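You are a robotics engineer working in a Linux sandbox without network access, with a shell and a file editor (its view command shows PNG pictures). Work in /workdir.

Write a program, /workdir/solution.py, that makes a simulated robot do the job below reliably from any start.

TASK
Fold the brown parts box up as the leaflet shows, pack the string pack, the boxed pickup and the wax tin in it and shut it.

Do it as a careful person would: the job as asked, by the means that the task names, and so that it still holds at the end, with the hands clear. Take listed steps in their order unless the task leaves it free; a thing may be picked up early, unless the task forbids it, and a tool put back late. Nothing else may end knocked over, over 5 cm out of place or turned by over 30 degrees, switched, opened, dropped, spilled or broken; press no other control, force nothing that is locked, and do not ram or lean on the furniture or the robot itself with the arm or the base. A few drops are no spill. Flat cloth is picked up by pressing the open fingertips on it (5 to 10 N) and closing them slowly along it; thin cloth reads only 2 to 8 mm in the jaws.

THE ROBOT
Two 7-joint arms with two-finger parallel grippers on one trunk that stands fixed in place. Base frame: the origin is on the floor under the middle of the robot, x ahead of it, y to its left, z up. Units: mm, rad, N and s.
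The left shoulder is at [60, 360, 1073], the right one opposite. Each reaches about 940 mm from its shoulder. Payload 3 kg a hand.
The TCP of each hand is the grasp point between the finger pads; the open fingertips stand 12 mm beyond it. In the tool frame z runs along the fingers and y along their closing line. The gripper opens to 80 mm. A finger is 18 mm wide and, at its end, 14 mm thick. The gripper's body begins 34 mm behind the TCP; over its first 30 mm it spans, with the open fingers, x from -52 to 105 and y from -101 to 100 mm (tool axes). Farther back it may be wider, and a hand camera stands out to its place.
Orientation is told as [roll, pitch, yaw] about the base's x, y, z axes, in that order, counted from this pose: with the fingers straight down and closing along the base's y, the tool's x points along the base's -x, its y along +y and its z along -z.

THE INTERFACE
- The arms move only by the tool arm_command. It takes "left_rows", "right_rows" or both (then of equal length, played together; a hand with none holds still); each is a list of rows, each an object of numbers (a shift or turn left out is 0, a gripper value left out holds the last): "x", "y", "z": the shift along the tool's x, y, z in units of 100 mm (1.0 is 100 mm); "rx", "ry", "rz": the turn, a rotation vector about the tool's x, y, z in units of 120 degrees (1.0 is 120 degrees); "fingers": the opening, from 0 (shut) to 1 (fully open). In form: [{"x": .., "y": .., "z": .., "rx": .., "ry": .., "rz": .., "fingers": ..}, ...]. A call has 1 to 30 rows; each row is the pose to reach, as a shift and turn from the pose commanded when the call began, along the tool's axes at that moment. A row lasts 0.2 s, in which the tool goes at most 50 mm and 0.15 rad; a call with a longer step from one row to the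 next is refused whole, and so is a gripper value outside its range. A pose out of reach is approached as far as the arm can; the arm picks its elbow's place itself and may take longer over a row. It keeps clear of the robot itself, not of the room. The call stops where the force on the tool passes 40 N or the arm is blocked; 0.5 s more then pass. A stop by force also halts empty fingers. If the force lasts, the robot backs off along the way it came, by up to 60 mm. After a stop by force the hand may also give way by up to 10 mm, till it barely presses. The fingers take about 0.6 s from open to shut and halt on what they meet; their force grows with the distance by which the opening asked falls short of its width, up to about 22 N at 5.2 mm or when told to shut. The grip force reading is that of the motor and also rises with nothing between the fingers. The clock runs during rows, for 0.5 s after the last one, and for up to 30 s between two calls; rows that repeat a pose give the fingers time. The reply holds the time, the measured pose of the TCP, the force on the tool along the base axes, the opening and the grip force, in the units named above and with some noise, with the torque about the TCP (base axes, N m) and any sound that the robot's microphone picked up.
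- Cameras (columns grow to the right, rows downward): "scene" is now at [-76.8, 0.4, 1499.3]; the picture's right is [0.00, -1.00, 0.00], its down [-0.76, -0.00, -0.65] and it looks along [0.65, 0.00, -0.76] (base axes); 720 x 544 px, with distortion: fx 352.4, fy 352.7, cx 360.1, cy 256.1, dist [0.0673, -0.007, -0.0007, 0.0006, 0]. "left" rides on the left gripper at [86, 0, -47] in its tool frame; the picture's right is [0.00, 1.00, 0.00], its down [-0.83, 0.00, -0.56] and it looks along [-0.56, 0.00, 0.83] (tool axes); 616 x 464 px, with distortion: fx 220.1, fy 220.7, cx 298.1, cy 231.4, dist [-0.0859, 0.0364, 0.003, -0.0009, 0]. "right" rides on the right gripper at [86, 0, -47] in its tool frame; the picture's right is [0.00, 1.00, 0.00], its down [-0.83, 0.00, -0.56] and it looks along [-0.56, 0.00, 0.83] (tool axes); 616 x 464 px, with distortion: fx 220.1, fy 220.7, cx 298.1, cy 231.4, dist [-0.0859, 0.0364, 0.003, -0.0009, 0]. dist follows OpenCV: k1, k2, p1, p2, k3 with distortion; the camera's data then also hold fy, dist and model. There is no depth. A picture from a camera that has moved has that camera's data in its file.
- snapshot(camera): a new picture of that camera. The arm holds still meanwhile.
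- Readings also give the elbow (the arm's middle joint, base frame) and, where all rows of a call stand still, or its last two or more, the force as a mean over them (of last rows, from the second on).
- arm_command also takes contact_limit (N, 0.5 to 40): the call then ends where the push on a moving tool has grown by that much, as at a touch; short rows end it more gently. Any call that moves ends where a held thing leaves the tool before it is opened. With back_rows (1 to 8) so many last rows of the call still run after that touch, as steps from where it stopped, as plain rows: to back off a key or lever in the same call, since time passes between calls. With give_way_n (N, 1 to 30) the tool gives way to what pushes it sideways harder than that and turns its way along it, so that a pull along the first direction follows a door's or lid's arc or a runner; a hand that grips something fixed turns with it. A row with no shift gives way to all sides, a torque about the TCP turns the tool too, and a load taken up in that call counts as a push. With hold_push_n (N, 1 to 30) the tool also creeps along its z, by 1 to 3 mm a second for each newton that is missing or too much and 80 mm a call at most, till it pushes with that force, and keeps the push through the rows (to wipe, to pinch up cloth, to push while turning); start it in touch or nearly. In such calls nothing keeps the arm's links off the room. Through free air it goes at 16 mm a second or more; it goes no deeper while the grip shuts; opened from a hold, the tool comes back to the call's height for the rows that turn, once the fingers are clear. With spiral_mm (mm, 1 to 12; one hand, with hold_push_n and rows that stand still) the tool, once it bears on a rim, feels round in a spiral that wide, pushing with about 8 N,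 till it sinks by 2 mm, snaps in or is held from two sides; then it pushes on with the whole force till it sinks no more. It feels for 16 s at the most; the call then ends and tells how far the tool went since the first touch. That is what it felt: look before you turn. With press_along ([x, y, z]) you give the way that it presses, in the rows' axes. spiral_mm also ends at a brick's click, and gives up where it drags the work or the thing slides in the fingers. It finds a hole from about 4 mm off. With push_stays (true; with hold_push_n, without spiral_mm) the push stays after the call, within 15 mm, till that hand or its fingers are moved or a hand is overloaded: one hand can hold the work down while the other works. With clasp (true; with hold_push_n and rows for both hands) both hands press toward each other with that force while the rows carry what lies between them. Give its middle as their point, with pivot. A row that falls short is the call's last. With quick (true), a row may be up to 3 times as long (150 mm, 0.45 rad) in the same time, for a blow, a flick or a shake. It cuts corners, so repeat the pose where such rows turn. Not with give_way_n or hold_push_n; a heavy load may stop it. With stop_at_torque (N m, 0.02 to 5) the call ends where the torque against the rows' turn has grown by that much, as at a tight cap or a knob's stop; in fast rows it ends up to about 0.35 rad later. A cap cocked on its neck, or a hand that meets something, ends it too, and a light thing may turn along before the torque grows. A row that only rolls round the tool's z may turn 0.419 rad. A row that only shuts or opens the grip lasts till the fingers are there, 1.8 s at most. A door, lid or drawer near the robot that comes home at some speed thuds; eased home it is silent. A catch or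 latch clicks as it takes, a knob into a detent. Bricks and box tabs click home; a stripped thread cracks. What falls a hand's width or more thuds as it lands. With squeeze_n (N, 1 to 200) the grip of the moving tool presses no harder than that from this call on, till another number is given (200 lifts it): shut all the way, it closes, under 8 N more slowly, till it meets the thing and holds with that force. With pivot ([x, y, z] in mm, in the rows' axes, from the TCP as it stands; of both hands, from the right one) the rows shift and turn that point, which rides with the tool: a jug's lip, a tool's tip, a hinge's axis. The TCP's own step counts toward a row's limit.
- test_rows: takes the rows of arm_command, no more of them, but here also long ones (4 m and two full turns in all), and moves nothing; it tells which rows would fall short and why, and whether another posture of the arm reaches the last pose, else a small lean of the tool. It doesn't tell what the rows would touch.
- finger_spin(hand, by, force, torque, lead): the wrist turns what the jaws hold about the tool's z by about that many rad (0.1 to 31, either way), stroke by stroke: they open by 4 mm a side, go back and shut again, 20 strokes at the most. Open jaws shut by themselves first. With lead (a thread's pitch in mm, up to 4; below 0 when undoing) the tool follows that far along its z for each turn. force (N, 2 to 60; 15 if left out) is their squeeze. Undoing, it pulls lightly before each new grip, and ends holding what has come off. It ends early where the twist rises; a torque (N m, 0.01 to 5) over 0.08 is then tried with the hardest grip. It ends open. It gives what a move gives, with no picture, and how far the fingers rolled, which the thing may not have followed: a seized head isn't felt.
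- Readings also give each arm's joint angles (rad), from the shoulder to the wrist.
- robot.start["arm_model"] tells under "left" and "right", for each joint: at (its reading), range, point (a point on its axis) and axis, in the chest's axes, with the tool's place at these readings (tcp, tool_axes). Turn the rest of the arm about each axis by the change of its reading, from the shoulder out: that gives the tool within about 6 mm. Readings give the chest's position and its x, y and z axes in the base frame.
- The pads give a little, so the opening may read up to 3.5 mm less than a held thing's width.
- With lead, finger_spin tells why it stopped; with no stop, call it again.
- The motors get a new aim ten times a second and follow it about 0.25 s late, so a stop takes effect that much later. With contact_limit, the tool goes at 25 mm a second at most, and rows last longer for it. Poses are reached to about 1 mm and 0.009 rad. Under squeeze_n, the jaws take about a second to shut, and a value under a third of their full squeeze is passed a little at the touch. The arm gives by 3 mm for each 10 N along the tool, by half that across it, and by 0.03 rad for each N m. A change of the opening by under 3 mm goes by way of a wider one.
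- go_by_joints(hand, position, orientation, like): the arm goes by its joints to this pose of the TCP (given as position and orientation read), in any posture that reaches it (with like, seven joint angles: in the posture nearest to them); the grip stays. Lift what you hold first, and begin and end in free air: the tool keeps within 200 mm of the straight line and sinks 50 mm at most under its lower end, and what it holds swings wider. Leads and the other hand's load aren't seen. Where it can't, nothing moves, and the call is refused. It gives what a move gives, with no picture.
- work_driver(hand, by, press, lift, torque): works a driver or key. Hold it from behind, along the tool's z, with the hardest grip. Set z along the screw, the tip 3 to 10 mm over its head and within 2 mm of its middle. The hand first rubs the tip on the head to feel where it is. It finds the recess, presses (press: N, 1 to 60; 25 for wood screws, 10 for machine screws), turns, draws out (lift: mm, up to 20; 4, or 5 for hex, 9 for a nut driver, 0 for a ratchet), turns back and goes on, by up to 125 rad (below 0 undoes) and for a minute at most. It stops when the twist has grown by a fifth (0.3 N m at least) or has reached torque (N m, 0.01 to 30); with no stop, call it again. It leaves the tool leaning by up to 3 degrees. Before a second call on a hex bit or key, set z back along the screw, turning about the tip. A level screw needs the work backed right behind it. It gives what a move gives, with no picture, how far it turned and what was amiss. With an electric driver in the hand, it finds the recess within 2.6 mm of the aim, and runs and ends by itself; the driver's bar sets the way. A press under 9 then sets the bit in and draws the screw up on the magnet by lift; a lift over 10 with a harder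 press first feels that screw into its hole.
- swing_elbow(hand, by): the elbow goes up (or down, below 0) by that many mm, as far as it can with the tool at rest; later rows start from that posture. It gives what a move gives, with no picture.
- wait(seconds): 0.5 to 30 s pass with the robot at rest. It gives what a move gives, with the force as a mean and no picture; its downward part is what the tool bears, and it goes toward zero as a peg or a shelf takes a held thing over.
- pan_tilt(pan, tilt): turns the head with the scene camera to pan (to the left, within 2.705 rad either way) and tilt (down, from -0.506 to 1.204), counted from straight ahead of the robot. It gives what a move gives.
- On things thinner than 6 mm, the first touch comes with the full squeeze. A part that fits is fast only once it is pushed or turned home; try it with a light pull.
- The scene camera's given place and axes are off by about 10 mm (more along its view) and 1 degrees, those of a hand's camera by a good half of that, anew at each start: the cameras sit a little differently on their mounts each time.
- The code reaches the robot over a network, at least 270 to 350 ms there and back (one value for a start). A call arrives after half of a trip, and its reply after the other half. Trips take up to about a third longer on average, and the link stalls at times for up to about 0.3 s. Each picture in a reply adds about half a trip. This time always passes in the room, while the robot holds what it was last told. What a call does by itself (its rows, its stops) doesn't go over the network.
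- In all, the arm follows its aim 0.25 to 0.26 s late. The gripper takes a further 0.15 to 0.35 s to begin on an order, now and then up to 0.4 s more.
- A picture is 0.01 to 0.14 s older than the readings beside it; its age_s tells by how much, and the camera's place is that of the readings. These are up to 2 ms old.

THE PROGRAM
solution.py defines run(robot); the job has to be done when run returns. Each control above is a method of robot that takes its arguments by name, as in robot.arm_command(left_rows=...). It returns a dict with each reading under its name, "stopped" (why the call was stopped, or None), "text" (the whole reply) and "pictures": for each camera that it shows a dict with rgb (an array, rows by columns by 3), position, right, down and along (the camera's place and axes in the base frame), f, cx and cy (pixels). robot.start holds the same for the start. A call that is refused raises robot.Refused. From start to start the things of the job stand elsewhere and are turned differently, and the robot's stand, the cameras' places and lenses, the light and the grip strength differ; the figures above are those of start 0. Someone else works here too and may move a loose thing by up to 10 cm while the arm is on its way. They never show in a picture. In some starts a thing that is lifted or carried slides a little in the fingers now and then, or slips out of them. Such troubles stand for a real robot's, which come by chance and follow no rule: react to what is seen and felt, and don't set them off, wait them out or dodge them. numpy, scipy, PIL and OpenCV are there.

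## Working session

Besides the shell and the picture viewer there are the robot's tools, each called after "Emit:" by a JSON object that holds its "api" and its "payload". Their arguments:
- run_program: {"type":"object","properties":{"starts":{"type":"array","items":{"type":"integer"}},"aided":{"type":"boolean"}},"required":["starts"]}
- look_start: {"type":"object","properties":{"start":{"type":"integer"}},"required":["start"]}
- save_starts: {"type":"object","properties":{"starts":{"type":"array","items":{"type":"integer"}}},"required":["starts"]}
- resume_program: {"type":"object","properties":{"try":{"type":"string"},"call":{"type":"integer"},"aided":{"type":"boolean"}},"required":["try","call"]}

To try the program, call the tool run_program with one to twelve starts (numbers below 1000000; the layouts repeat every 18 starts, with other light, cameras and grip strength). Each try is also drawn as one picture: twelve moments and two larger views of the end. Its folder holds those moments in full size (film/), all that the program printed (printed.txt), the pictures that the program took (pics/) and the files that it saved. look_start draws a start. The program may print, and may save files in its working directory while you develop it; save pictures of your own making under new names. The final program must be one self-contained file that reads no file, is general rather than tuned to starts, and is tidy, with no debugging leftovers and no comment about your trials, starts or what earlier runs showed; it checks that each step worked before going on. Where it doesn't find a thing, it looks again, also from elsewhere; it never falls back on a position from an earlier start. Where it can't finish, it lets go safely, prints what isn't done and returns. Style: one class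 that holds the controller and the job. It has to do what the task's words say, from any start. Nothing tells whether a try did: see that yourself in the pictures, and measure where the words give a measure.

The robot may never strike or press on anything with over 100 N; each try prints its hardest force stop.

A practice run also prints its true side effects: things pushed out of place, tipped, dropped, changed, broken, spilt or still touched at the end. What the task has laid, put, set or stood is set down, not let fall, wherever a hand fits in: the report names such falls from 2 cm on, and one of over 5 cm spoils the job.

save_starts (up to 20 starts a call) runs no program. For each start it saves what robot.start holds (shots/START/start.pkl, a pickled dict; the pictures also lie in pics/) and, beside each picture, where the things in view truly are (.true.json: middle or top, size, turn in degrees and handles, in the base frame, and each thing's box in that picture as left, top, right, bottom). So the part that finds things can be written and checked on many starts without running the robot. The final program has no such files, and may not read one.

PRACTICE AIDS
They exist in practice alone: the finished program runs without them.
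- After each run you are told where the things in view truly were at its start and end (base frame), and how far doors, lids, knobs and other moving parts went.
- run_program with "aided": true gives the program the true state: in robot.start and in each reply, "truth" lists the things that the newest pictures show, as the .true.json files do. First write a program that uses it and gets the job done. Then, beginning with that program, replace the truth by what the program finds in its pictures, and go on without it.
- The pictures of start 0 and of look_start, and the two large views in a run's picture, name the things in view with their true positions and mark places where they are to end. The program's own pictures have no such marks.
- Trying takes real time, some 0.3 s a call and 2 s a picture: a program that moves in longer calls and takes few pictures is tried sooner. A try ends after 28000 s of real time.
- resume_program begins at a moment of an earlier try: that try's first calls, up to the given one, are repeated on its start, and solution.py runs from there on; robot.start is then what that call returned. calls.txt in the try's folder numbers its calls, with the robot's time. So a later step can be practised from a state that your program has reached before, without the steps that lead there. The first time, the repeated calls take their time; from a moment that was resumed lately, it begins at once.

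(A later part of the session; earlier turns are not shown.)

```bash
cd /workdir; cat src/p4_pack.py src/p5_shut.py src/p9_job.py; cat dev/mk.py
```

```text
    # ---------------------------------------------------------------- packing

    def place_of(self, item):
        """An item's foot point and turn in the box frame."""
        return self.to_box(self.frame(item)[0]), self.state[item, 'yaw'] - self.state['box', 'yaw']

    def is_over_box(self, item):
        return (np.abs(self.place_of(item)[0][:2]) < (80, 70)).all()

    def expect(self, item, point, yaw):
        origin, axes = self.frame()
        x, y, _ = origin + axes @ point
        self.state.update({(item, 'x'): x, (item, 'y'): y, (item, 'z'): point[2],
                           (item, 'yaw'): yaw + self.state['box', 'yaw']})

    def spot(self, item, view, reach):
        """Looks for an item within reach of where it is expected. Tells whether it is there."""
        before = dict(self.state)
        length, width, _ = ITEMS[item]
        score = self.search(item, view, self.frame(item)[0], reach, range(0, 180, 180 if length == width else 5))
        self.fit(item, [view], {}, spans=(9, 6, 4, 3) if view['camera'] in HANDS else (3, 2))
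        self.log(f'spot {item} {score:.2f} {self.share:.2f} {self.item_error(item)}')  #DEV
        if score < 0.5:
            self.state = before
        return score >= 0.5

    def find_item(self, item):
        """Searches the whole table: with the head first, then with each hand from high above."""
        self.expect(item, self.to_box(vec(650, 30, self.state['table'])), 0)
        if self.spot(item, self.picture('scene'), 400):
            return
        for hand, side in HANDS.items():
            view = self.view_from(hand, vec(620, 130 * side), 330, lean=15)
            self.park(hand)
            if self.spot(item, view, 400):
                return
        raise RuntimeError(f'the {item} is not in sight')

    def choose_grip(self, item, hands):
        """Hand and waypoint to take an item across its width, and whether that grip is square to it.

        The hand's body is to stay off the table, the box and the leaflet that leans behind the items.
        """
        foot, item_yaw = self.place_of(item)
        length, width, height = ITEMS[item]
        away = self.frame()[1][0]
        options = []
        for hand, half_turn, skew, lean in product(hands, (0, 180), (0, -18, 18, -34, 34, -60, 60, 90),
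                                                   range(-48, 49, 8)):
            yaw = wrap(item_yaw + half_turn + skew, -60 * HANDS[hand])
            skew = abs(skew) * (length != width)
            square = abs(lean) <= 8 and not skew
            opening = 80 if skew else width + (8 if self.is_over_box(item) else 18)
            lengthwise, crosswise, _ = turn(yaw * UP).T
            tilt = -7 * np.clip(1.2 * crosswise @ away, -1, 1) ** 3 * (foot[0] > 100)
            attitude = vec(yaw, *(lean * lengthwise + tilt * crosswise)[:2])
            body = BODY @ tool_axes(attitude).T
            level = max(6, 1.5 - corner(attitude, -UP, opening)[2], 7 - body[:, 2].min())
            point = foot + level * UP
            body += point
            u, v, z = body.T
            on_leaflet = ((body - foot) @ away - 0.6 * z).max() - 45
            box_top = np.interp(v, (90, 130, 220), (52, 100, 155))
            on_box = np.min([95 - np.abs(u), v + 85, 240 - v, box_top - z], 0).max()
            cost = (60 * (not square) + abs(lean) + 3 * skew + 2 * max(0, 25 - z.min()) + max(0, on_leaflet)
                    + 4 * max(0, on_box) + abs(yaw + 30 * HANDS[hand]) / 30 - HANDS[hand] * self.frame(item)[0][1] / 30)
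            cost += 150 * sum(abs(wrap(yaw - failed, 0, 180)) < 12 and np.linalg.norm(foot - at) < 12
                              for at, failed in self.failed_grips)
            if level < height - 1 and skew < 35:
                options.append((cost, hand, (point, attitude, opening), square))
        for _, hand, waypoint, square in sorted(options, key=lambda option: option[0]):
            if self.can_reach(hand, *waypoint[:2]):
                return hand, waypoint, square
        raise RuntimeError(f'the {item} is out of reach')

    def take(self, item):
        """Grips an item, looking again on the way down. Returns the hand and whether it is square to the item."""
        hand, (point, attitude, opening), square = self.choose_grip(item, HANDS)
        self.log(f'grip {item} {hand} {point} {attitude} {square}')  #DEV
        self.park(hand, attitude[0], grip=80)
        self.move(hand, (point + 170 * UP, attitude))
        for height in (90, 50, 50, 50, 50):
            self.move(hand, (point + height * UP, attitude), rest=1)
            if not self.spot(item, self.picture(hand), 150):
                raise RuntimeError(f'the {item} is no longer there')
            hand, (point, attitude, opening), square = self.choose_grip(item, [hand])
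            if np.abs(attitude - self.attitude(hand)).max() > 25:
                self.hover(hand, point, attitude, 170, grip=80)
            elif height == 50 and np.linalg.norm((point - self.aimed_tip(hand))[:2]) < 6:
                break
        self.move_exactly(hand, point + 25 * UP, attitude, grip=opening, contact_limit=5, step=5)
        if self.move(hand, point, contact_limit=4, step=3) and self.tip(hand)[2] > point[2] + 3:
            self.failed_grips.append((self.place_of(item)[0], attitude[0]))
            raise RuntimeError(f'the fingers do not get down beside the {item}')
        self.stay(hand, 7, grip=0)
        self.log(f'gripped {self.opening(hand):.1f} {attitude}', hand)  #DEV
        self.check_held(hand, item)
        return hand, square and self.opening(hand) < ITEMS[item][1] + 2

    def check_held(self, hand, item):
        if self.opening(hand) < ITEMS[item][1] - 6:
            raise RuntimeError(f'the {item} is not between the fingers')

    def carry(self, hand, item, *waypoints):
        self.move(hand, *waypoints, step=20)
        self.check_held(hand, item)

    def lower(self, hand, point):
        """Lowers a held item till it rests. Tells by how much it is held up above the point."""
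        if not self.move(hand, point + 7 * UP, contact_limit=4, step=4):
            self.move(hand, point - 5 * UP, contact_limit=3, step=1.5)
        self.log('down', hand)  #DEV
        return self.tip(hand)[2] - point[2]

    def release(self, hand, item):
        self.stay(hand, 6, grip=max(ITEMS[item][1], self.opening(hand)) + 5)
        self.shift(hand, 22 * UP, step=8)

    def bring_nearer(self, hand, item):
        """Puts an item that only a leaning hand could take on a free spot where an upright one can."""
        point, away = self.aimed_tip(hand), self.frame()[1][0]
        shoulders = [self.to_box(vec(*arm['point'][0][:2], self.state['table'])) for arm in map(self.arms.get, HANDS)]
        others = [self.place_of(other)[0] for other in ITEMS if other != item]

        def cost(spot):
            limits = [np.linalg.norm(spot - shoulders, axis=1).min() - 750, min(190 - spot[0], 190 + spot[1]),
                      (spot - point) @ away + 30, *(105 - np.linalg.norm(spot - others, axis=1))]
            return np.linalg.norm(spot - point) + 8 * np.maximum(limits, 0).sum()

        spots = sorted((vec(u, v, point[2]) for u, v in product(range(-40, 281, 10), range(-240, 161, 10))), key=cost)
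        spot = next((spot for spot in spots[:300] if self.can_reach(hand, spot, self.attitude(hand))), point)
        self.log(f'nearer {spot}')  #DEV
        self.carry(hand, item, point + 35 * UP, vec(max(spot[0], 190), spot[1], point[2] + 35), spot + 35 * UP)
        self.lower(hand, spot)
        self.release(hand, item)
        self.park(hand)

    def put_in(self, hand, item):
        """Carries an item round the open lid and sets it down in the box where the fingers have room."""
        yaw, landing = BERTHS[item][0], vec(*BERTHS[item][1], CARD)
        u, v, z = self.aimed_tip(hand)
        depth = z - self.place_of(item)[0][2]
        attitude = vec(wrap(yaw, -20 * HANDS[hand], 180), 0, 0)
        beside = vec(max(u - 40, 150), landing[1], 72 + depth) if v > 60 else vec(u, v, 72 + depth)
        self.carry(hand, item, vec(u, v, 72 + depth), beside, (landing + (69 + depth) * UP, attitude))
        for attempt in range(3):
            self.stay(hand, 1)
            self.check_held(hand, item)
            view = self.look(hand)
            self.expect(item, self.tip(hand) - depth * UP, yaw)
            self.fit(item, [view], {(item, 'z'): 1, (item, 'yaw'): 1}, spans=(30, 20, 12, 8, 5))
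            lengthwise = turn(yaw * UP)[:, 0]
            slid = lengthwise * ((self.place_of(item)[0] - self.tip(hand)) @ lengthwise)
            self.log(f'in hand {self.share:.2f} slid {slid} {self.item_error(item)}', hand)  #DEV
            point = landing - slid + depth * UP
            self.move_exactly(hand, point + 64 * UP, attitude)
            if self.lower(hand, point) < (13 if attempt < 2 else 32):
                break
            self.carry(hand, item, point + 69 * UP)
        else:
            raise RuntimeError(f'the {item} does not go down into the box')
        self.check_held(hand, item)
        self.release(hand, item)
        self.expect(item, landing, yaw)

    def push_home(self, hand, item):
        """Pushes an item that lies in the box towards its wall, to leave room for the next."""
        yaw, landing, home = BERTHS[item]
        way = np.sign(vec(*home, 0) - vec(*landing, 0))
        foot = self.place_of(item)[0]
        distance = (vec(*home, 0) - foot) @ way
        if distance < 8:
            return
        extent = max((foot - self.to_box(point)) @ way for point in self.solids(item, self.state)[0])
        behind = foot + 7 * UP - way * (extent + FINGER_THICK)
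        self.move(hand, foot + 62 * UP, grip=0, rest=4)
        self.move_exactly(hand, behind - 8 * way + 55 * UP)
        if self.move(hand, behind - 8 * way, contact_limit=4, step=4) and self.tip(hand)[2] > behind[2] + 3:
            raise RuntimeError(f'the fingers do not get behind the {item}')
        self.move(hand, behind + distance * way, contact_limit=5, step=3)
        self.shift(hand, -4 * way)
        self.expect(item, foot + distance * way, yaw)

    def look_into_box(self, hand, item):
        foot, yaw = self.place_of(item)
        self.hover(hand, (15, 0), (wrap(BERTHS[item][0], -20 * HANDS[hand], 180), 0, 0), 130, grip=80)
        self.stay(hand, 2)
        view = self.look(hand)
        self.expect(item, vec(*foot[:2], CARD), yaw)
        if not self.spot(item, view, 80):
            raise RuntimeError(f'the {item} is not seen in the box')

    def put_back(self, hand, item, position, axes):
        point, attitude = self.to_box(position + TIP * axes[:, 2]), attitude_of(self.frame()[1].T @ axes, hand)
        self.carry(hand, item, vec(*self.aimed_tip(hand)[:2], 80), (vec(*point[:2], 80), attitude), point + 30 * UP)
        self.lower(hand, point)
        self.release(hand, item)

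    def is_packed(self, item):
        """Whether an item lies in the box, clear of where the lid's wings and flap come down."""
        u, v, _ = np.transpose([self.to_box(point) for point in self.solids(item, self.state)[0]])
        return np.abs(u).max() < 75 and v.min() > -57 and v.max() < 70

    def fetch(self, item):
        """Brings an item into the box, by way of a nearer spot if need be. Returns the hand that did it."""
        for _ in range(3):
            hand, square = self.take(item)
            source = self.aim[hand]
            try:
                if square:
                    self.put_in(hand, item)
                    return hand
                self.bring_nearer(hand, item)
            except RuntimeError:
                if self.reply[hand + '_gripper_force'] > 4 and self.opening(hand) > 30:
                    self.put_back(hand, item, *source)
                raise
            self.find_item(item)
        raise RuntimeError(f'the {item} cannot be gripped squarely')

    def pack(self, item):
        hand = 'right'
        self.find_item(item)
        if self.is_over_box(item):
            self.look_into_box(hand, item)
        if not self.is_packed(item):
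            self.clear_hands()
            hand = self.fetch(item)
        self.push_home(hand, item)
        self.look_into_box(hand, item)
        if not self.is_packed(item):
            raise RuntimeError(f'the {item} is not in its place in the box')

    def pack_string_pack(self):
        for item in ITEMS:
            self.find_item(item)
        self.pack('string pack')

    def pack_boxed_pickup(self):
        self.pack('boxed pickup')

    def pack_wax_tin(self):
        self.pack('wax tin')

    # ---------------------------------------------------------------- shutting

    def on_cover(self, angles, radius):
        """A point on the outer face of the lid or flap, for the angles of back wall, lid and perhaps flap."""
        point, total = vec(0, 71.8, 1.5), 0
        for angle, length in zip(angles, (*(48.9, 132.8)[:len(angles) - 1], radius)):
            total += angle
            point = point + length * vec(0, cos(total), sin(total))
        return point + vec(0, sin(total), -cos(total)) * CARD / 2

    def on_lid(self, lid, back=90, slid=(0, 0)):
        """The waypoint at which one finger leads the lid while the other comes to lie behind the back wall."""
        total = back + lid
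        if lid < 30:
            radius = np.interp(total, (30, 45, 73, 96, 132), (142, 120, 110, 92, 69))
            opening = np.interp(total, (73, 96), (0, 76))
        else:
            radius, opening = np.interp(total, (96, 132), (57, 69)) - 0.9 * slid[1], 76
        lean = np.interp(total, (132, 154, 166, 182), (52, 31, 24, 5)) + min(1.1 * slid[1], 13)
        leading = opening / 2 + FINGER_THICK * np.clip((180 - total - lean) / 20, 0, 1)
        point = self.on_cover((back, lid), radius) + vec(0, cos(lean), -sin(lean)) * leading
        return point + slid[0] * ACROSS, vec(0, 4, lean), opening

    def inspect_cover(self):
        """Measures the back wall, the lid and the flap, and tells whether the box is shut."""
        self.hover('left', (-60, 50), (0, 0, 0), 320, grip=80)
        view, grid = self.picture('left'), self.grid(self.frame()[0], 400)
        evidence = self.evidence('box', view, grid)
        guesses = [{'back wall': back, 'lid': lid, 'flap': 50 if back + lid < 170 else 90}
                   for back, lid in product(range(30, 91, 6), range(0, 91, 6))]
        scores = [(evidence * self.cover('box', view, {**self.state, **guess}, grid)).sum() for guess in guesses]
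        self.look('left', guesses[np.argmax(scores)])
        return self.state['back wall'] + self.state['lid'] > 176

    def swing_lid_over(self):
        """Brings the lid from behind the box to above it, while the other hand keeps the box from sliding.

        Returns how far the leading finger has slid on the lid.
        """
        back, lid = self.state['back wall'], self.state['lid']
        point, attitude, opening = self.on_lid(lid, back - 7)
        self.hover('left', point + 35 * ALONG, attitude, 240, grip=opening, elbow=0)
        self.move('left', point + vec(0, 35, 35))
        self.move_exactly('left', point, contact_limit=5, step=5)
        self.park('right', 90)
        self.reach('right', vec(0, -94 if back + lid < 125 else -150, 41), (90, 0, -35))
        self.shift('right', 10 * ALONG, step=5)
        self.log('under', 'left', 'right')  #DEV
        stages = (0, 45), (3, 70), (5, 80), (8, 88), (25, 90), (42, 90), (50, 90), (57, 90), (64, 90)
        path = [(max(bend, lid), at) for bend, at in stages if at >= min(back, 90)]
        self.move('left', point, *[self.on_lid(*at) for at in path if sum(at) < 135], grip=opening, step=12)
        self.log('swung', 'left', 'right')  #DEV
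        self.move('right', vec(0, -140, 50), (vec(0, -135, 95), (90, 0, -3)))
        self.move('left', *[self.on_lid(*at) for at in path if sum(at) >= 135], step=8)
        self.state.update({'back wall': 89, 'lid': 62})
        slid = np.zeros(3)
        for _ in range(2):
            self.look('right')
            slid += self.aimed_tip('left') - self.on_lid(64, slid=slid)[0]
            self.log(f'slid {slid}')  #DEV
            if np.linalg.norm(slid) > 18:
                raise RuntimeError('the box slides away under the lid')
            self.move('left', self.on_lid(64, slid=slid), step=2)
        return slid

    def tuck_flap(self, slid):
        """Bends the flap in by its tip, no farther than needed, and leads it down behind the front wall."""
        def against_tip(flap, gap=0):
            attitude = vec(90, 0, -np.interp(flap, (50, 98), (3, 8)))
            tip = self.on_cover((90, 64, flap), 40.5)
            return tip + 9 * tool_axes(attitude)[:, 2] - corner(attitude, ALONG) - gap * ALONG, attitude

        def on_face(lid):
            attitude = vec(90, 0, -np.interp(lid, (70, 75), (14, 24)))
            face = self.on_cover((90, lid, np.interp(lid, (70, 75), (103, 106))), 26)
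            return face - corner(attitude, ALONG), attitude

        flap = np.clip(self.state['flap'], 25, 50)
        self.move_exactly('right', *against_tip(flap, 25))
        self.log('ready', 'left', 'right')  #DEV
        self.move('right', *map(against_tip, np.linspace(flap, 100, 8)), step=8)
        self.log('tucked', 'left', 'right')  #DEV
        self.move('left', self.on_lid(70, slid=slid), step=1.5, rest=3)
        self.log('past', 'left', 'right')  #DEV
        self.move('right', on_face(70), step=3)
        self.log('on face', 'left', 'right')  #DEV
        self.move_both([self.on_lid(lid, slid=slid) for lid in range(71, 76)], map(on_face, range(71, 76)))
        self.log('both', 'left', 'right')  #DEV
        self.move('left', self.on_lid(78, slid=slid), step=2, contact_limit=12)
        jammed = self.force('left')[2] > 12
        self.log('entered', 'left', 'right')  #DEV
        self.shift('right', -8 * ALONG, step=2)
        self.log('eased', 'left', 'right')  #DEV
        self.shift('right', vec(0, -70, 10))
        self.log('left it', 'left', 'right')  #DEV
        if jammed:
            raise RuntimeError('the flap does not go in')

    def shut(self):
        if self.inspect_cover():
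            return
        slid = self.swing_lid_over()
        self.tuck_flap(slid)
        path = [self.on_lid(lid, slid=slid * (1, (92 - lid) / 12, 1)) for lid in (80, 84, 88, 92)]
        if self.move('left', *path[:2], step=3, contact_limit=12):
            raise RuntimeError('the flap stands on the front wall')
        self.move('left', *path[2:], step=4, rest=20)
        self.log('pressed', 'left')  #DEV
        self.park('right')
        self.shift('left', vec(0, 4, 8), step=3)
        if not self.inspect_cover():
            raise RuntimeError('the lid does not stay shut')

    # ---------------------------------------------------------------- the job

    def clear_hands(self):
        """Takes both hands up and out to their sides, the higher one first unless the other is in its way."""
        def is_out(hand):
            return self.measured(hand)[0][1] * HANDS[hand] > 385 and self.tip(hand)[2] > 150

        for hand in sorted(HANDS, key=lambda hand: -self.tip(hand)[2]) * 3:
            try:
                if not is_out(hand):
                    if self.joint_room(hand, self.reply[hand + '_joint angles']) < 0.08:
                        self.unwind(hand)
                    self.let_go(hand)
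                    self.park(hand)
            except RuntimeError as trouble:
                print(f'The {hand} hand is held up: {trouble}')
        if not all(map(is_out, HANDS)):
            raise RuntimeError('the hands do not get clear')

    def attempt(self, step, tries=5):
        """Does a step; after a trouble it lets go, looks how the box stands now and tries again."""
        for number in range(tries):
            try:
                if number:
                    self.clear_hands()
                    if step != self.survey:
                        self.inspect_box()
                step()
                self.clear_hands()
                self.mark(step.__name__)  #DEV
                return True
            except (RuntimeError, self.robot.Refused) as trouble:
                self.trouble(trouble)  #DEV
                print(f'{step.__name__.replace("_", " ")}: {trouble}')
        return False

    def steps(self):
        return [self.survey, self.fold_near_side, self.square_up, self.fold_far_side, self.fold_front_ears,
                self.fold_back_ears, self.raise_front_wall, self.lock_front_wall, self.raise_back_wall,
                self.fold_near_wing, self.fold_far_wing, self.crease_flap, self.set_tray_down,
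                self.pack_string_pack, self.pack_boxed_pickup, self.pack_wax_tin, self.shut]

    def do_job(self):
        steps = self.steps()
        while steps and self.attempt(steps[0]):
            steps.pop(0)
        if not steps:
            print('The box is folded, packed and shut.')
            return
        print('Not done:', ', '.join(step.__name__.replace('_', ' ') for step in steps))
        try:
            self.clear_hands()
        except (RuntimeError, self.robot.Refused) as trouble:
            print('The hands could not be taken clear:', trouble)


def run(robot):
    BoxPacker(robot).do_job()
#!/usr/bin/env python3
# mk.py "stmts" [run:checkpoint[:call] ...]   | mk.py final
import sys,glob,re,zlib
W='/workdir/'
src=''.join(open(f).read() for f in sorted(glob.glob(W+'src/p*.py')))
if sys.argv[1]=='final':
    src=''.join(l for l in src.splitlines(True) if '#DEV' not in l)
else:
    am=[l for l in open(W+'dev/base1.py') if l.startswith('AM0=')][0]
    saved=[]
    for a in sys.argv[2:]:
        r,*n=a.split(':'); d=glob.glob(f'{W}runs/{r}')[0]
        t=float(re.search(rf'^#{n[0]} == \S+ t=(\d+)',open(d+'/log.txt').read(),re.M).group(1))
        saved.append((t,int(n[-1]),zlib.compress(open(f'{d}/s{int(n[0]):03d}.pkl','rb').read())))
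    src+=open(W+'dev/wrap.py').read()+am+f'SAVED={saved!r}\n'+open(W+'dev/exp.py').read()+'def dev(c):\n    '+sys.argv[1]+'\n'
open(W+'solution.py','w').write(src); compile(src,'s','exec'); print('built')
```

```bash
cd /workdir; cat dev/wrap.py dev/exp.py; ls runs | tail -15; ls runs/062_start1001; cat runs/062_start1001/printed.txt; tail -40 runs/062_start1001/calls.txt | cut -c1-260
```

```text
# ======================= dev only
import pickle, time, traceback
np.set_printoptions(precision=1,suppress=True,linewidth=200)
SH={'near side':'Ns','far side':'Fs','near front ear':'NFe','far front ear':'FFe','near back ear':'NBe','far back ear':'FBe','front wall':'F','wall top':'T','inner wall':'I','back wall':'B','lid':'Lid','near wing':'Nw','far wing':'Fw','flap':'Fl'}
def tname(p): return 'brown parts box '+p.replace('near','left').replace('far','right').replace('wing','lid wing').replace('flap','lid flap')
def f0(v): return '['+' '.join(f'{x:.0f}' for x in v)+']'
def f1(v): return '['+' '.join(f'{x:.1f}' for x in v)+']'
LOG=open('log.txt','w')
def say(*a): print(*a,file=LOG,flush=True)
class Spy:
    def __init__(s,r,n0):
        s.r=r; s.Refused=r.Refused; s.start=dict(r.start); s.n=n0; s.T={}; s.now={}; s.take(s.start); s.pics=[]; s.worst=(9,)
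        if 'left_position' not in s.start: s.start.update(s.wait(seconds=.5))
        s.start.setdefault('arm_model',AM0)
    def take(s,r):
        if r.get('truth') is not None:
            s.now={x['name']:x for x in r['truth']}; s.T.update(s.now)
    def __getattr__(s,k):
        def f(**a):
            r=getattr(s.r,k)(**a); s.n+=1; s.take(r)
            for l in r['text'].split('\n'):
                if k!='snapshot' and not l.startswith(('t:','left_','right_','chest','head','left joints','right joints','stops so')) and 'changed by as much' not in l: say(f'   !#{s.n}',l[:200])
            if k!='snapshot':
                for h in HANDS:
                    j=np.array(r[h+'_joint angles']); lo,hi=np.transpose(AM0[h]['range']); m=np.minimum(j-lo,hi-j)
                    s.worst=min(s.worst,(round(m.min(),2),h[0],int(m.argmin())+1))
            if k=='snapshot':
                p=dict(r['pictures'][a['camera']]); p['rgb']=cv2.imencode('.png',p['rgb'])[1]
                pickle.dump(dict(pic=p,camera=a['camera'],truth=s.now,state=dict(s.c.state),bench=dict(s.c.bench_colour),reply={k:v for k,v in s.c.reply.items() if k not in('pictures','truth')}),open(f'v{s.n:03d}.pkl','wb'))
            return r
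        return f
class Dev(BoxPacker):
    def true(s,p):
        x=s.robot.now.get(tname(p))
        if x is None and p.endswith('side'):
            for e in ('front','back'):
                y=s.robot.now.get(tname(p.replace('side',e+' ear')))
                if y:
                    a=s.frame()[1].T@np.array(y['axis']); a*=np.sign(a[2]); return np.degrees(np.arctan2(a[2],a[0]*SIDES[p.split()[0]]))%180
        return None if x is None else x['now']
    def err(s):
        b=s.robot.now.get('brown parts box')
        if not b: return ''
        y=s.state['box','yaw']; ax=[wrap(np.degrees(np.arctan2(x['axis'][1],x['axis'][0]))-y,0,90) for n,x in s.robot.now.items() if 'axis' in x and n[16:] in('left side','right side','front wall','back wall','lid','wall top','inner wall','lid flap')]
        return f"box{f1(s.to_box(np.array(b['centre']))[:2])}y{(np.mean(ax) if ax else b['yaw']-y):.1f}"+(f"t{b['tilt']}" if b['tilt'] else '')
    def item_error(s,item):
        x=s.robot.now.get(item)
        if not x: return 'unseen'
        p,y=s.place_of(item); t=s.to_box(np.array(x['centre']))-UP*ITEMS[item][2]/2
        return f"true{f0(t)} err{f1(t-p)}"+(f" y{wrap(x['yaw']-s.state[item,'yaw'],0,180):.0f}" if 'tin' not in item else '')+(f" tilt{x['tilt']}" if x['tilt'] else '')
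    def log(s,tag,*hs,all=False):
        o=f"#{s.robot.n} {tag} "; seen=s.__dict__.setdefault('seen',{})
        for h in hs: o+=f"{h[0].upper()}{f0(s.tip(h))} F{f0(s.force(h))} g{s.opening(h):.0f} "
        o+=s.err()+' '
        for p,v in SH.items():
            a=s.true(p)
            if a is not None and (all or abs(a-seen.get(p,0))>1.5): o+=f'{v}={a:.0f} '; seen[p]=a
        say(o)
    def look(s,hand,expected=None,**k):
        try: return super().look(hand,expected,**k)
        finally: s.log(f'look {hand[0]} q={s.share:.2f} '+' '.join(f'{SH.get(p,p)}:{s.state[p]:.0f}/{s.true(p) or 0:.0f}' for p in expected or ()))
    def fit(s,*a,**k): s.share=super().fit(*a,**k); return s.share
    def trouble(s,e):
        say('TROUBLE',repr(e)[:120],[f'{f.name}:{f.lineno}' for f in traceback.extract_tb(e.__traceback__)][1:]); s.log('at','left','right',all=True)
    def mark(s,tag):
        s.reply=s.robot.wait(seconds=.5); s.log(f'== {tag} t={s.reply["t"]:.0f} real={time.time()-T0:.0f} J={"".join(map(str,s.robot.worst))}',all=True); s.robot.worst=(9,)
        pickle.dump({k:v for k,v in s.__dict__.items() if k not in('robot','reply','arms','views') and not k.startswith('_')},open(f's{s.robot.n:03d}.pkl','wb'))
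T0=time.time()
def run(robot):
    spy=Spy(robot,0); c=Dev(spy); spy.c=c
    if SAVED:
        t,n,blob=min(SAVED,key=lambda x:abs(x[0]-spy.start['t'])); spy.n+=n
        c.__dict__.update(pickle.loads(__import__('zlib').decompress(blob))); c.state.setdefault('rocked',0.)
    for h in HANDS: c.sync(h)
    try: dev(c)
    except Exception as e: say('EXC',repr(e),[f'{f.name}:{f.lineno}' for f in traceback.extract_tb(e.__traceback__)][3:]); c.log('STOP','left','right',all=True); print('STOP',e)
def go(c,a=None,b=None):
    S=c.steps(); N=[s.__name__ for s in S]
    for s in S[N.index(a) if a else 0:N.index(b)+1 if b else None]:
        if not c.attempt(s): print('FAILED',s.__name__); c.clear_hands(); break
def truebox(c,du=0,dv=0):
    c.reply=c.robot.wait(seconds=.5); b=c.robot.now['brown parts box']
    ax=[wrap(np.degrees(np.arctan2(x['axis'][1],x['axis'][0])),b['yaw'],90) for n,x in c.robot.now.items() if 'axis' in x and n[16:] in('left side','right side','front wall','back wall','lid','wall top','inner wall','lid flap')]
    c.state.update({('box','x'):b['centre'][0]+du,('box','y'):b['centre'][1]+dv,('box','yaw'):np.mean(ax)})
    for h in HANDS: c.sync(h)
def fine(c,tag,h='right'):
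    F,T,I=[c.true(p) or 0 for p in ('front wall','wall top','inner wall')]
    v=-71.7-48.8*cos(F)-6.9*cos(F+T)-49.6*cos(F+T+I); z=1.5+48.8*sin(F)+6.9*sin(F+T)+49.6*sin(F+T+I)
    say(f"#{c.robot.n} {tag} {f1(c.tip(h))} F{f0(c.force(h))} g{c.opening(h):.1f}/{c.reply[h+'_gripper_force']:.0f} F{F:.1f} T{T:.1f} I{I:.1f} tab {v:.1f} {z:.1f} k{c.clicks} att{f1(attitude_of(c.frame()[1].T@c.measured(h)[1],h))} {c.err()}")
def expA(c):
    h='right'; truebox(c); fine(c,'start')
    c.shift('left',40*UP); fine(c,'left off')
    for n in (4,7,10,15,200):
        c.stay(h,6,grip=0,squeeze_n=n); fine(c,f'sq{n}')
        if c.clicks: return
    for n in (12,8,6,5,4,3,2,1):
        c.stay(h,6,grip=0,squeeze_n=n); fine(c,f'sq{n}')
        if c.clicks: return
def expB(c):
    h='right'; truebox(c); fine(c,'start')
    c.stay(h,6,grip=0,squeeze_n=7,hard=True); fine(c,'sq7')
    c.stay(h,6,grip=4,hard=True); fine(c,'grip4')
    c.stay(h,6,grip=0,hard=True); fine(c,'grip0')
    for n in (5,7,10,12):
        c.move(h,vec(*c.aimed_tip(h)[:2],13),grip=15,rest=4,hard=True); fine(c,'open')
        c.stay(h,10,grip=0,squeeze_n=n,hard=True); fine(c,f'pinch{n}')
    for n in (7,10):
        c.move(h,vec(*c.aimed_tip(h)[:2],13),grip=15,rest=4,hard=True); fine(c,'open')
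        c.stay(h,10,grip=0,squeeze_n=n,hard=True); fine(c,f'pinch{n}')
        for p in (15,22,29):
            c.stay(h,10,hold_push_n=p,hard=True); fine(c,f'push{p}')
        c.stay(h,5,grip=14,hard=True); c.stay(h,10,hold_push_n=25,hard=True); fine(c,'opened')
        if c.clicks: return
def peek(c):
    truebox(c); c.log('peek','left','right',all=True)
    for cam in ('left','right','scene'):
        c.robot.snapshot(camera=cam); c.log(cam,all=True)
        for n,x in c.robot.now.items():
            if n in ITEMS or 'flap' in n or 'wing' in n: say(n,f1(c.to_box(np.array(x['centre']))),x.get('tilt'),x.get('yaw'))
061_start49
061_start50
061_start51
061_start52
061_start53
062_start1000
062_start1001
062_start1002
062_start1003
062_start1004
062_start1005
062_start1006
062_start1007
062_start1008
062_start1009
calls.txt
film
film.png
pics
printed.txt
solution.py
fold near side: stopped in row 7 (left hand): the arm was blocked (hand on something outside); the commanded pose is now the measured one
The right hand is held up: a pose is out of reach
fold near side: row 3 steps farther than a row can; nothing moved
fold near side: row 3 steps farther than a row can; nothing moved
fold near side: row 3 steps farther than a row can; nothing moved
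fold near side: row 3 steps farther than a row can; nothing moved
Not done: fold near side, square up, fold far side, fold front ears, fold back ears, raise front wall, lock front wall, raise back wall, fold near wing, fold far wing, crease flap, set tray down, pack string pack, pack boxed pickup, pack wax tin, shut
The hands could not be taken clear: row 3 steps farther than a row can; nothing moved
36 74.7 s arm_command
37 76.8 s arm_command
38 78.5 s go_by_joints
39 78.9 s snapshot
40 80.2 s arm_command
41 82.7 s arm_command
42 84.2 s go_by_joints
43 86.3 s snapshot
44 90.1 s arm_command
45 90.5 s snapshot
46 91.8 s arm_command
47 95.5 s arm_command
48 96.8 s arm_command
49 98.8 s arm_command
50 101.0 s arm_command
51 104.2 s arm_command
52 106.0 s go_by_joints
53 106.4 s snapshot
54 108.0 s arm_command
55 110.5 s arm_command
56 111.7 s arm_command
57 114.0 s arm_command
58 116.8 s arm_command
59 118.9 s arm_command
60 120.6 s arm_command
61 121.8 s arm_command
62 123.1 s arm_command
63 123.5 s snapshot
64 125.5 s arm_command
65 128.7 s arm_command
66 130.0 s arm_command
67 133.5 s arm_command
68 136.7 s arm_command
69 139.4 s arm_command
70 140.9 s arm_command
71 142.2 s arm_command
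72 144.2 s arm_command
73 145.7 s arm_command
74 147.2 s arm_command
75 150.4 s arm_command
```

View /workdir/runs/062_start1001/film.png

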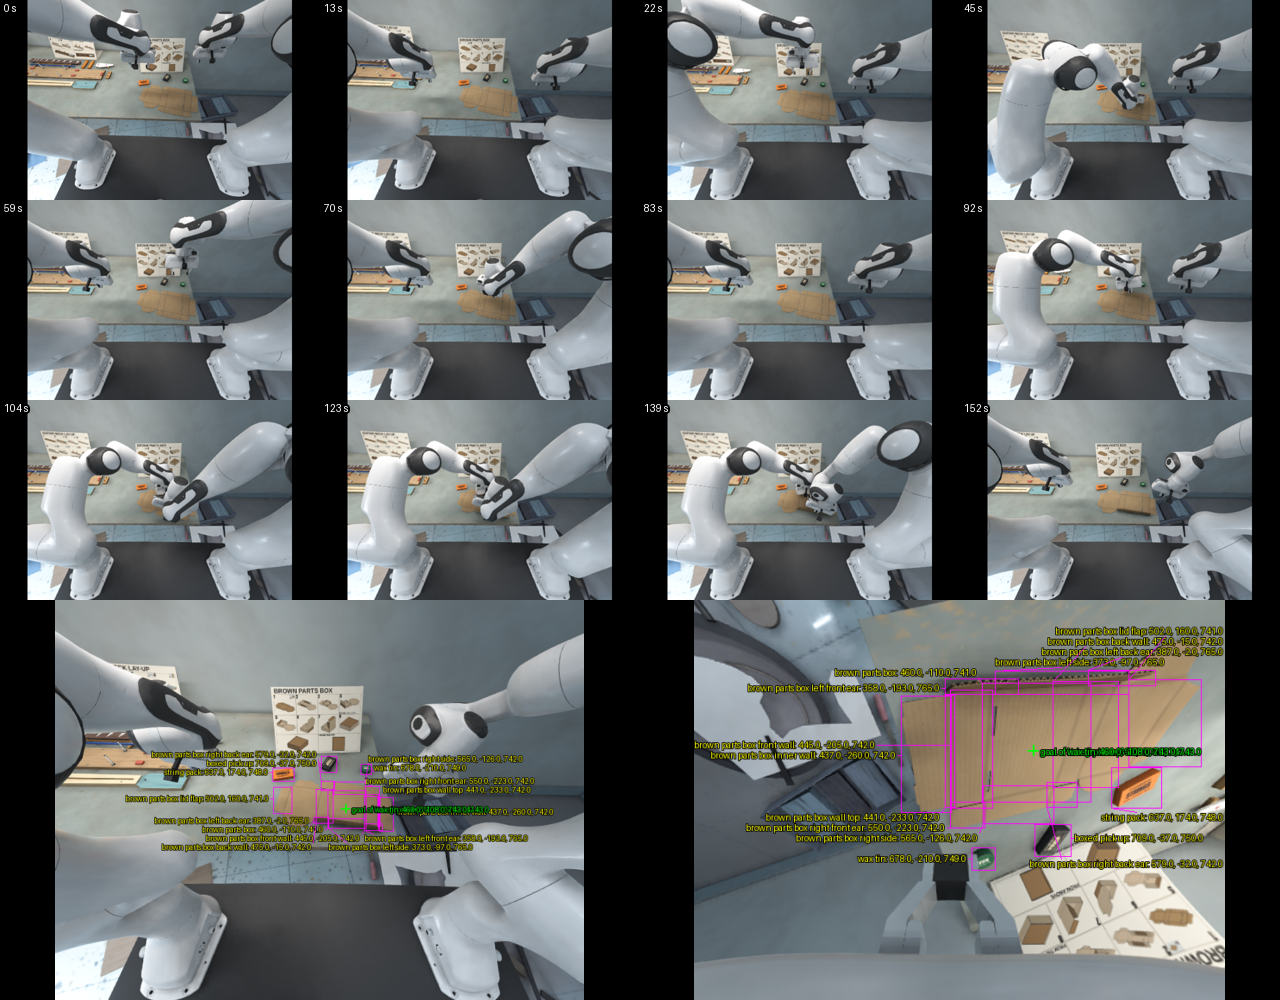

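```bash
cd /workdir; ls runs/062_start1001/film runs/062_start1001/pics; cat runs/061_start47/log.txt | head -40 | cut -c1-220; echo; cat runs/061_start46/log.txt | head -60 | cut -c1-220; cat dev/sub.py dev/sum.sh; ls dev
```

```text
runs/062_start1001/film:
00_0s.png
01_13s.png
02_22s.png
03_45s.png
04_59s.png
05_70s.png
06_83s.png
07_92s.png
08_104s.png
09_123s.png
10_139s.png
11_152s.png

runs/062_start1001/pics:
000_left.json
000_left.png
000_right.json
000_right.png
000_scene.json
000_scene.png
011_scene.json
011_scene.png
016_left.json
016_left.png
019_left.json
019_left.png
021_left.json
021_left.png
025_left.json
025_left.png
037_right.json
037_right.png
041_right.json
041_right.png
045_right.json
045_right.png
050_right.json
050_right.png
055_scene.json
055_scene.png
057_left.json
057_left.png
068_right.json
068_right.png
081_right.json
081_right.png
#41 survey [0.99, 0.95, 0.96, 0.92, 0.98, 0.97, 0.95, 0.95] 739.88 box[-0.2 -0.1]y-0.1 
#43 == survey t=78 real=50 J=0.31l4 box[-0.2 -0.1]y-0.1 Ns=0 Fs=0 NFe=0 FFe=0 F=0 T=-0 I=-0 Nw=0 Fl=-0 
#45 look l q=0.97  box[-0.3 -0.3]y-0.2 
#53 look r q=1.00 Ns:1/0 box[0.4 -0.3]y-0.2 
#58 push R[-138 48 3] F[-11 0 2] g0 box[1.4 -0.1]y-0.2 
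#59 arc R[-98 47 50] F[-5 0 4] g0 box[2.6 -0.9]y0.4 Ns=79 
#63 look r q=1.00 Ns:37/38 box[-0.2 -0.3]y0.2 Ns=38 
#68 fold R[-63 -24 25] F[-9 -3 4] g0 box[2.2 -1.9]y2.0 Ns=139 NFe=-9 NBe=-9 
#70 fold R[-63 -24 24] F[-7 -1 5] g0 box[3.6 -3.6]y3.1 NFe=-7 NBe=-7 
#74 look r q=0.98 Ns:85/78 box[0.0 -0.9]y-0.0 Ns=78 NFe=-1 NBe=-1 
#82 == fold_near_side t=157 real=113 J=0.03r6 box[-2.1 -0.2]y-0.0 Ns=78 Fs=1 NFe=-1 FFe=-0 F=0 T=0 I=0 Lid=-0 Nw=0 Fl=0 
#88 look r q=0.98 Ns:79/78 box[1.4 -0.2]y0.1 
#90 look r q=0.99  box[0.9 -0.2]y0.1 
#93 workplace [447.5  22.5 739.9] 8 box[0.9 -0.2]y0.1 
#99 look r q=0.98 Ns:79/78 box[-0.0 -0.2]y0.4 
#104 == square_up t=195 real=142 J=0.32l4 box[-0.0 -0.2]y0.4 Ns=78 Fs=1 NFe=-1 NBe=-1 FBe=0 F=0 T=0 I=0 B=-0 Lid=-0 Nw=0 Fw=0 Fl=0 
#111 look r q=0.99  box[-0.1 -0.5]y0.2 
#118 look l q=0.98 Fs:0/1 box[1.4 -1.1]y0.2 
#123 push L[140 -28 5] F[12 -1 1] g0 box[0.5 0.1]y0.2 
#124 arc L[100 -29 51] F[4 -0 6] g0 box[0.5 0.1]y0.2 Fs=79 
#128 look l q=0.71 Fs:37/38 box[0.3 -0.8]y0.0 Fs=38 
#133 fold L[64 22 28] F[11 2 1] g0 box[0.3 -0.8]y0.6 Fs=139 FFe=-9 FBe=-9 
#135 fold L[63 21 27] F[10 -0 2] g0 box[0.3 -0.8]y1.2 FFe=-10 FBe=-10 
#139 look l q=0.99 Fs:81/79 box[0.5 -0.7]y0.2 Fs=79 FFe=-1 FBe=-1 
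#147 == fold_far_side t=280 real=210 J=0.18l7 box[-0.5 -0.6]y0.2 Ns=78 Fs=79 NFe=-0 NBe=-0 FBe=-1 T=-0 I=-0 B=-0 Lid=0 Nw=0 Fw=0 Fl=0 
#150 look l q=0.96  box[-0.3 -0.4]y0.4 
#160 ear R[-51 -44 14] F[0 -0 0] g0 box[0.5 -1.5]y0.4 Ns=73 NFe=143 
#168 ear R[52 -44 14] F[-1 -1 1] g0 box[0.5 -1.5]y0.4 Fs=73 NFe=77 FFe=143 
#172 look r q=0.96 NFe:76/77 FFe:76/76 Ns:74/72 Fs:75/73 box[0.9 -1.2]y0.4 FFe=76 
#180 == fold_front_ears t=364 real=278 J=0.21r4 box[1.0 -0.2]y0.4 Ns=72 Fs=73 NFe=76 NBe=-0 FBe=-1 F=0 T=-0 I=-0 B=-0 Lid=0 Nw=0 Fw=0 Fl=0 
#182 look r q=0.92  box[0.6 0.0]y0.4 
#193 ear L[-51 42 15] F[0 0 1] g0 box[1.6 -0.2]y-0.1 Ns=75 NBe=144 
#200 sweep L[-75 41 12] F[1 -1 -0] g47 box[1.6 -0.2]y-0.1 Ns=73 NBe=141 
#201 pinch L[-76 41 11] F[-1 1 -0] g11 box[1.6 -0.2]y-0.1 Ns=89 NBe=167 
#209 ear L[50 45 15] F[0 1 1] g0 box[1.6 -0.2]y-0.1 Ns=78 Fs=77 NBe=94 FBe=139 
#216 sweep L[74 40 12] F[0 0 1] g47 box[1.6 -0.2]y-0.1 Fs=74 
#217 pinch L[78 41 12] F[0 0 1] g11 box[-0.4 0.2]y0.4 Fs=89 FBe=168 
#222 look l q=0.83 NBe:93/94 FBe:92/92 Ns:79/78 Fs:80/78 box[-0.7 -0.7]y-0.1 Fs=78 FBe=92 
#230 == fold_back_ears t=488 real=379 J=0.14l4 box[-0.7 -0.7]y-0.1 Ns=78 Fs=78 NFe=76 NBe=94 FBe=92 T=-0 I=0 B=-0 Lid=0 Nw=0 Fw=0 Fl=0 
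#235 look l q=0.83  box[-0.5 -0.7]y0.0 

#40 survey [0.99, 0.97, 0.97, 0.96, 0.98, 0.95, 0.97, 0.97] 740.08 box[-0.3 -0.3]y0.0 
#42 == survey t=80 real=52 J=0.31r4 box[-0.3 -0.3]y0.0 Ns=0 Fs=0 NFe=-0 FFe=-0 F=-0 T=-0 I=-0 Lid=-0 Nw=0 Fl=-0 
#44 look l q=0.96  box[-1.1 -0.8]y-0.0 
   !#49 left hand out of reach, approached as far as the arm can: row 2 (row 2: the arm is stretched; short by 0.0 mm and 0.0 rad)
TROUBLE RuntimeError('a pose is out of reach') ['fold_near_side:758', 'hold:684', 'press_down:688', 'stay:282', 'shift:279', 'move:270', 'play:238']
#49 at L[51 39 8] F[-3 1 10] g0 R[-95 -331 200] F[-1 0 -0] g0 box[-1.1 -0.8]y-0.0 Ns=0 Fs=0 FFe=-0 NBe=0 FBe=0 F=0 T=-0 I=-0 B=0 Lid=-0 Fw=0 
#56 look l q=0.98 rocked:-0/0 F:-0/0 T:1/0 I:1/0 B:0/0 Lid:-1/0 Fl:1/0 Ns:1/0 NFe:1/0 NBe:1/0 Nw:-1/0 Fs:-1/0 FFe:2/0 FBe:-0/0 Fw:-1/0 box[-1.1 0.3]y0.1 
#61 look l q=0.89  box[-2.0 -1.8]y0.2 
   !#66 left hand out of reach, approached as far as the arm can: row 2 (row 2: the arm is stretched; short by 0.0 mm and 0.0 rad)
TROUBLE RuntimeError('a pose is out of reach') ['fold_near_side:758', 'hold:684', 'press_down:688', 'stay:282', 'shift:279', 'move:270', 'play:238']
#66 at L[51 39 7] F[-3 0 9] g0 R[-93 -332 200] F[-0 -0 0] g0 box[-2.0 -1.8]y0.2 Ns=0 Fs=0 FFe=-0 NBe=0 FBe=0 F=0 T=-0 I=-0 B=0 Lid=-0 Fw=0 
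#73 look l q=0.98 rocked:-0/0 F:-1/0 T:1/0 I:1/0 B:0/0 Lid:-1/0 Fl:1/0 Ns:2/0 NFe:-0/0 NBe:1/0 Nw:-1/0 Fs:-1/0 FFe:1/0 FBe:0/0 Fw:-1/0 box[-1.0 -0.2]y0.1 
#78 look l q=0.91  box[-1.8 -1.0]y0.1 
   !#83 left hand out of reach, approached as far as the arm can: row 4 (row 4: the arm is stretched; short by 0.0 mm and 0.0 rad)
TROUBLE RuntimeError('a pose is out of reach') ['fold_near_side:758', 'hold:684', 'press_down:688', 'stay:282', 'shift:279', 'move:270', 'play:238']
#83 at L[51 39 7] F[-11 1 24] g0 R[-95 -331 200] F[-0 1 0] g0 box[-1.8 -1.0]y0.1 Ns=0 Fs=0 FFe=-0 NBe=0 FBe=0 F=-0 T=-0 I=-0 B=0 Lid=-0 Fw=0 
#90 look l q=0.99 rocked:-0/0 F:-2/0 T:2/0 I:2/0 B:1/0 Lid:-1/0 Fl:1/0 Ns:1/0 NFe:-0/0 NBe:2/0 Nw:-1/0 Fs:-1/0 FFe:0/0 FBe:0/0 Fw:-1/0 box[-1.2 -0.1]y-0.0 
#95 look l q=0.95  box[-2.1 -1.2]y-0.0 
#102 look r q=0.99 Ns:-0/0 box[-0.7 0.7]y-0.1 
#107 push R[-138 49 3] F[-11 -1 3] g0 box[0.5 -0.1]y-0.1 
#108 arc R[-99 48 50] F[-4 -2 3] g0 box[1.5 0.1]y0.4 Ns=79 
#112 look r q=0.92 Ns:36/38 box[-1.7 0.2]y-0.0 Ns=38 
#117 fold R[-62 -23 24] F[-9 -4 4] g0 box[1.9 -2.1]y2.3 Ns=141 NFe=-12 NBe=-12 
#119 fold R[-61 -23 25] F[-8 -3 3] g0 box[3.3 -3.8]y3.5 Ns=139 NFe=-9 NBe=-9 
#123 look r q=0.99 Ns:83/78 box[-0.7 -0.2]y-0.3 Ns=78 NFe=-1 NBe=-1 
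#131 == fold_near_side t=258 real=171 J=0.21l2 box[-3.9 1.3]y-0.3 Ns=78 Fs=1 NFe=-1 FFe=-0 F=0 T=-0 I=-0 Lid=-0 Nw=-0 Fl=0 
#137 look r q=0.98 Ns:78/78 box[-0.2 0.7]y-0.2 
#139 look r q=0.98  box[-1.2 0.7]y-0.2 
#142 workplace [590.   40.  740.1] 4 box[-1.2 0.7]y-0.2 
#148 look r q=0.98 Ns:78/78 box[-1.1 0.8]y0.3 
#152 == square_up t=295 real=197 J=0.33l4 box[-1.1 0.8]y0.3 Ns=78 Fs=1 NFe=-1 NBe=-1 FBe=0 T=-0 I=-0 B=0 Lid=-0 Nw=0 Fw=0 Fl=0 
#158 look r q=0.99  box[-1.1 0.5]y0.1 
#165 look l q=0.99 Fs:0/1 box[-0.6 -0.4]y0.0 
#170 push L[138 -27 5] F[12 -2 1] g0 box[-0.6 0.6]y0.0 
#171 arc L[99 -26 51] F[3 1 4] g0 box[-0.6 0.6]y0.6 Fs=78 
#175 look l q=0.34 Fs:36/37 box[-0.3 -0.1]y0.2 Fs=37 
#180 fold L[64 24 26] F[11 1 1] g0 box[-1.3 -0.0]y0.7 Fs=138 FFe=-7 FBe=-7 
#182 fold L[64 23 26] F[9 0 2] g0 box[-1.2 1.0]y1.3 
#186 look l q=0.98 Fs:80/78 box[-1.3 -0.8]y-0.1 Fs=78 FFe=-1 FBe=-1 
#194 == fold_far_side t=382 real=256 J=0.19l7 box[-2.4 -1.7]y-0.1 Ns=78 Fs=78 NFe=-1 NBe=-1 FBe=-1 T=-0 I=-0 B=-0 Lid=0 Nw=0 Fw=0 Fl=0 
#196 look l q=0.91  box[-1.5 -1.1]y0.3 
#206 ear R[-51 -43 14] F[-0 -1 1] g0 box[0.5 -1.3]y0.3 Ns=74 NFe=144 
#214 ear R[51 -42 14] F[-1 -1 0] g0 box[0.5 -1.3]y0.3 Fs=72 NFe=76 FFe=144 
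#218 look r q=0.96 NFe:76/76 FFe:76/77 Ns:74/73 Fs:73/72 box[-0.1 -0.9]y0.1 FFe=77 
#226 == fold_front_ears t=464 real=317 J=0.3l4 box[-1.1 -0.8]y0.1 Ns=73 Fs=72 NFe=76 NBe=-1 FBe=-1 T=-0 I=-0 B=-0 Lid=0 Nw=0 Fw=0 Fl=0 
#228 look r q=0.93  box[-1.3 0.8]y0.1 
#239 ear L[-52 44 14] F[1 0 -0] g0 box[0.7 0.6]y0.1 Ns=75 NBe=145 
#246 sweep L[-76 39 12] F[1 -0 -0] g47 box[0.8 1.6]y0.1 Ns=73 
#247 pinch L[-76 40 13] F[0 -0 0] g14 box[0.8 1.6]y-0.4 Ns=87 NBe=166 
#255 ear L[51 42 13] F[-1 1 -0] g0 box[0.8 1.6]y0.1 Ns=78 Fs=77 NBe=93 FBe=144 
#261 sweep L[74 39 11] F[-0 -1 1] g48 box[0.8 1.6]y0.1 Fs=73 FBe=140 
#262 pinch L[76 39 12] F[1 -0 0] g16 box[-1.2 1.7]y0.8 Fs=86 FBe=163 
#267 look l q=0.82 NBe:92/93 FBe:92/93 Ns:79/78 Fs:79/78 box[-1.8 0.1]y0.3 Fs=78 FBe=93 
#275 == fold_back_ears t=587 real=410 J=0.31l4 box[-1.9 -0.9]y-0.3 Ns=78 Fs=78 NFe=76 NBe=93 FBe=93 T=-0 I=0 B=-0 Lid=0 Nw=0 Fw=0 Fl=0 
#279 look l q=0.87  box[-1.9 -0.8]y-0.1 
#284 hold L[-2 33 4] F[-5 5 24] g0 box[-1.9 -0.8]y-0.1 
#286 look r q=0.97 I:2/0 box[-1.4 -0.3]y-0.1 
#291 push R[17 -182 1] F[4 -11 1] g0 box[0.7 0.5]y1.1 Ns=75 
#292 arc R[17 -143 49] F[4 -5 8] g0 box[0.8 1.5]y1.1 T=12 I=68 
#296 look r q=0.66 I:24/32 box[-0.5 0.5]y0.0 T=4 I=32 
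def sub(f,*pairs):
    p='/workdir/'+f if '/' in f else __import__('glob').glob(f'/workdir/src/{f}*')[0]; s=open(p).read()
    for a,b in zip(pairs[::2],pairs[1::2]):
        assert s.count(a)==1,(s.count(a),a); s=s.replace(a,b)
    open(p,'w').write(s)
def method(f,text):
    """replace whole methods by name"""
    import re
    p=__import__('glob').glob(f'/workdir/src/{f}*')[0]; s=open(p).read(); text=text.strip('\n')+'\n'
    name=re.search(r'def (\w+)',text).group(1)
    m=re.search(r'^    def '+name+r'\(.*?\n(?=\n    def |\n    # -----|\n?\Z)',s,re.S|re.M); assert m,name
    open(p,'w').write(s[:m.start()]+text+s[m.end():])
#!/bin/bash
for d in /workdir/runs/$1*; do echo "## $(basename $d) $(grep '==' $d/log.txt | tail -1 | cut -c1-170)"; grep -A1 -E 'TROUBLE|EXC' $d/log.txt | grep -v '^--' | cut -c1-${2:-230}; grep '   !#' $d/log.txt | grep -v click | cut -c1-130 | head -${3:-6}; done
base0.py
base1.py
cal.py
cal2.py
cam.py
col.py
ev2.py
ev3.py
evi.py
exp.py
fallback_057.py
items.py
mk.py
mk.sh
model.py
mont.py
off.py
py
src052
src056
src061
sub.py
sum.sh
t1.py
top.py
wrap.py
```

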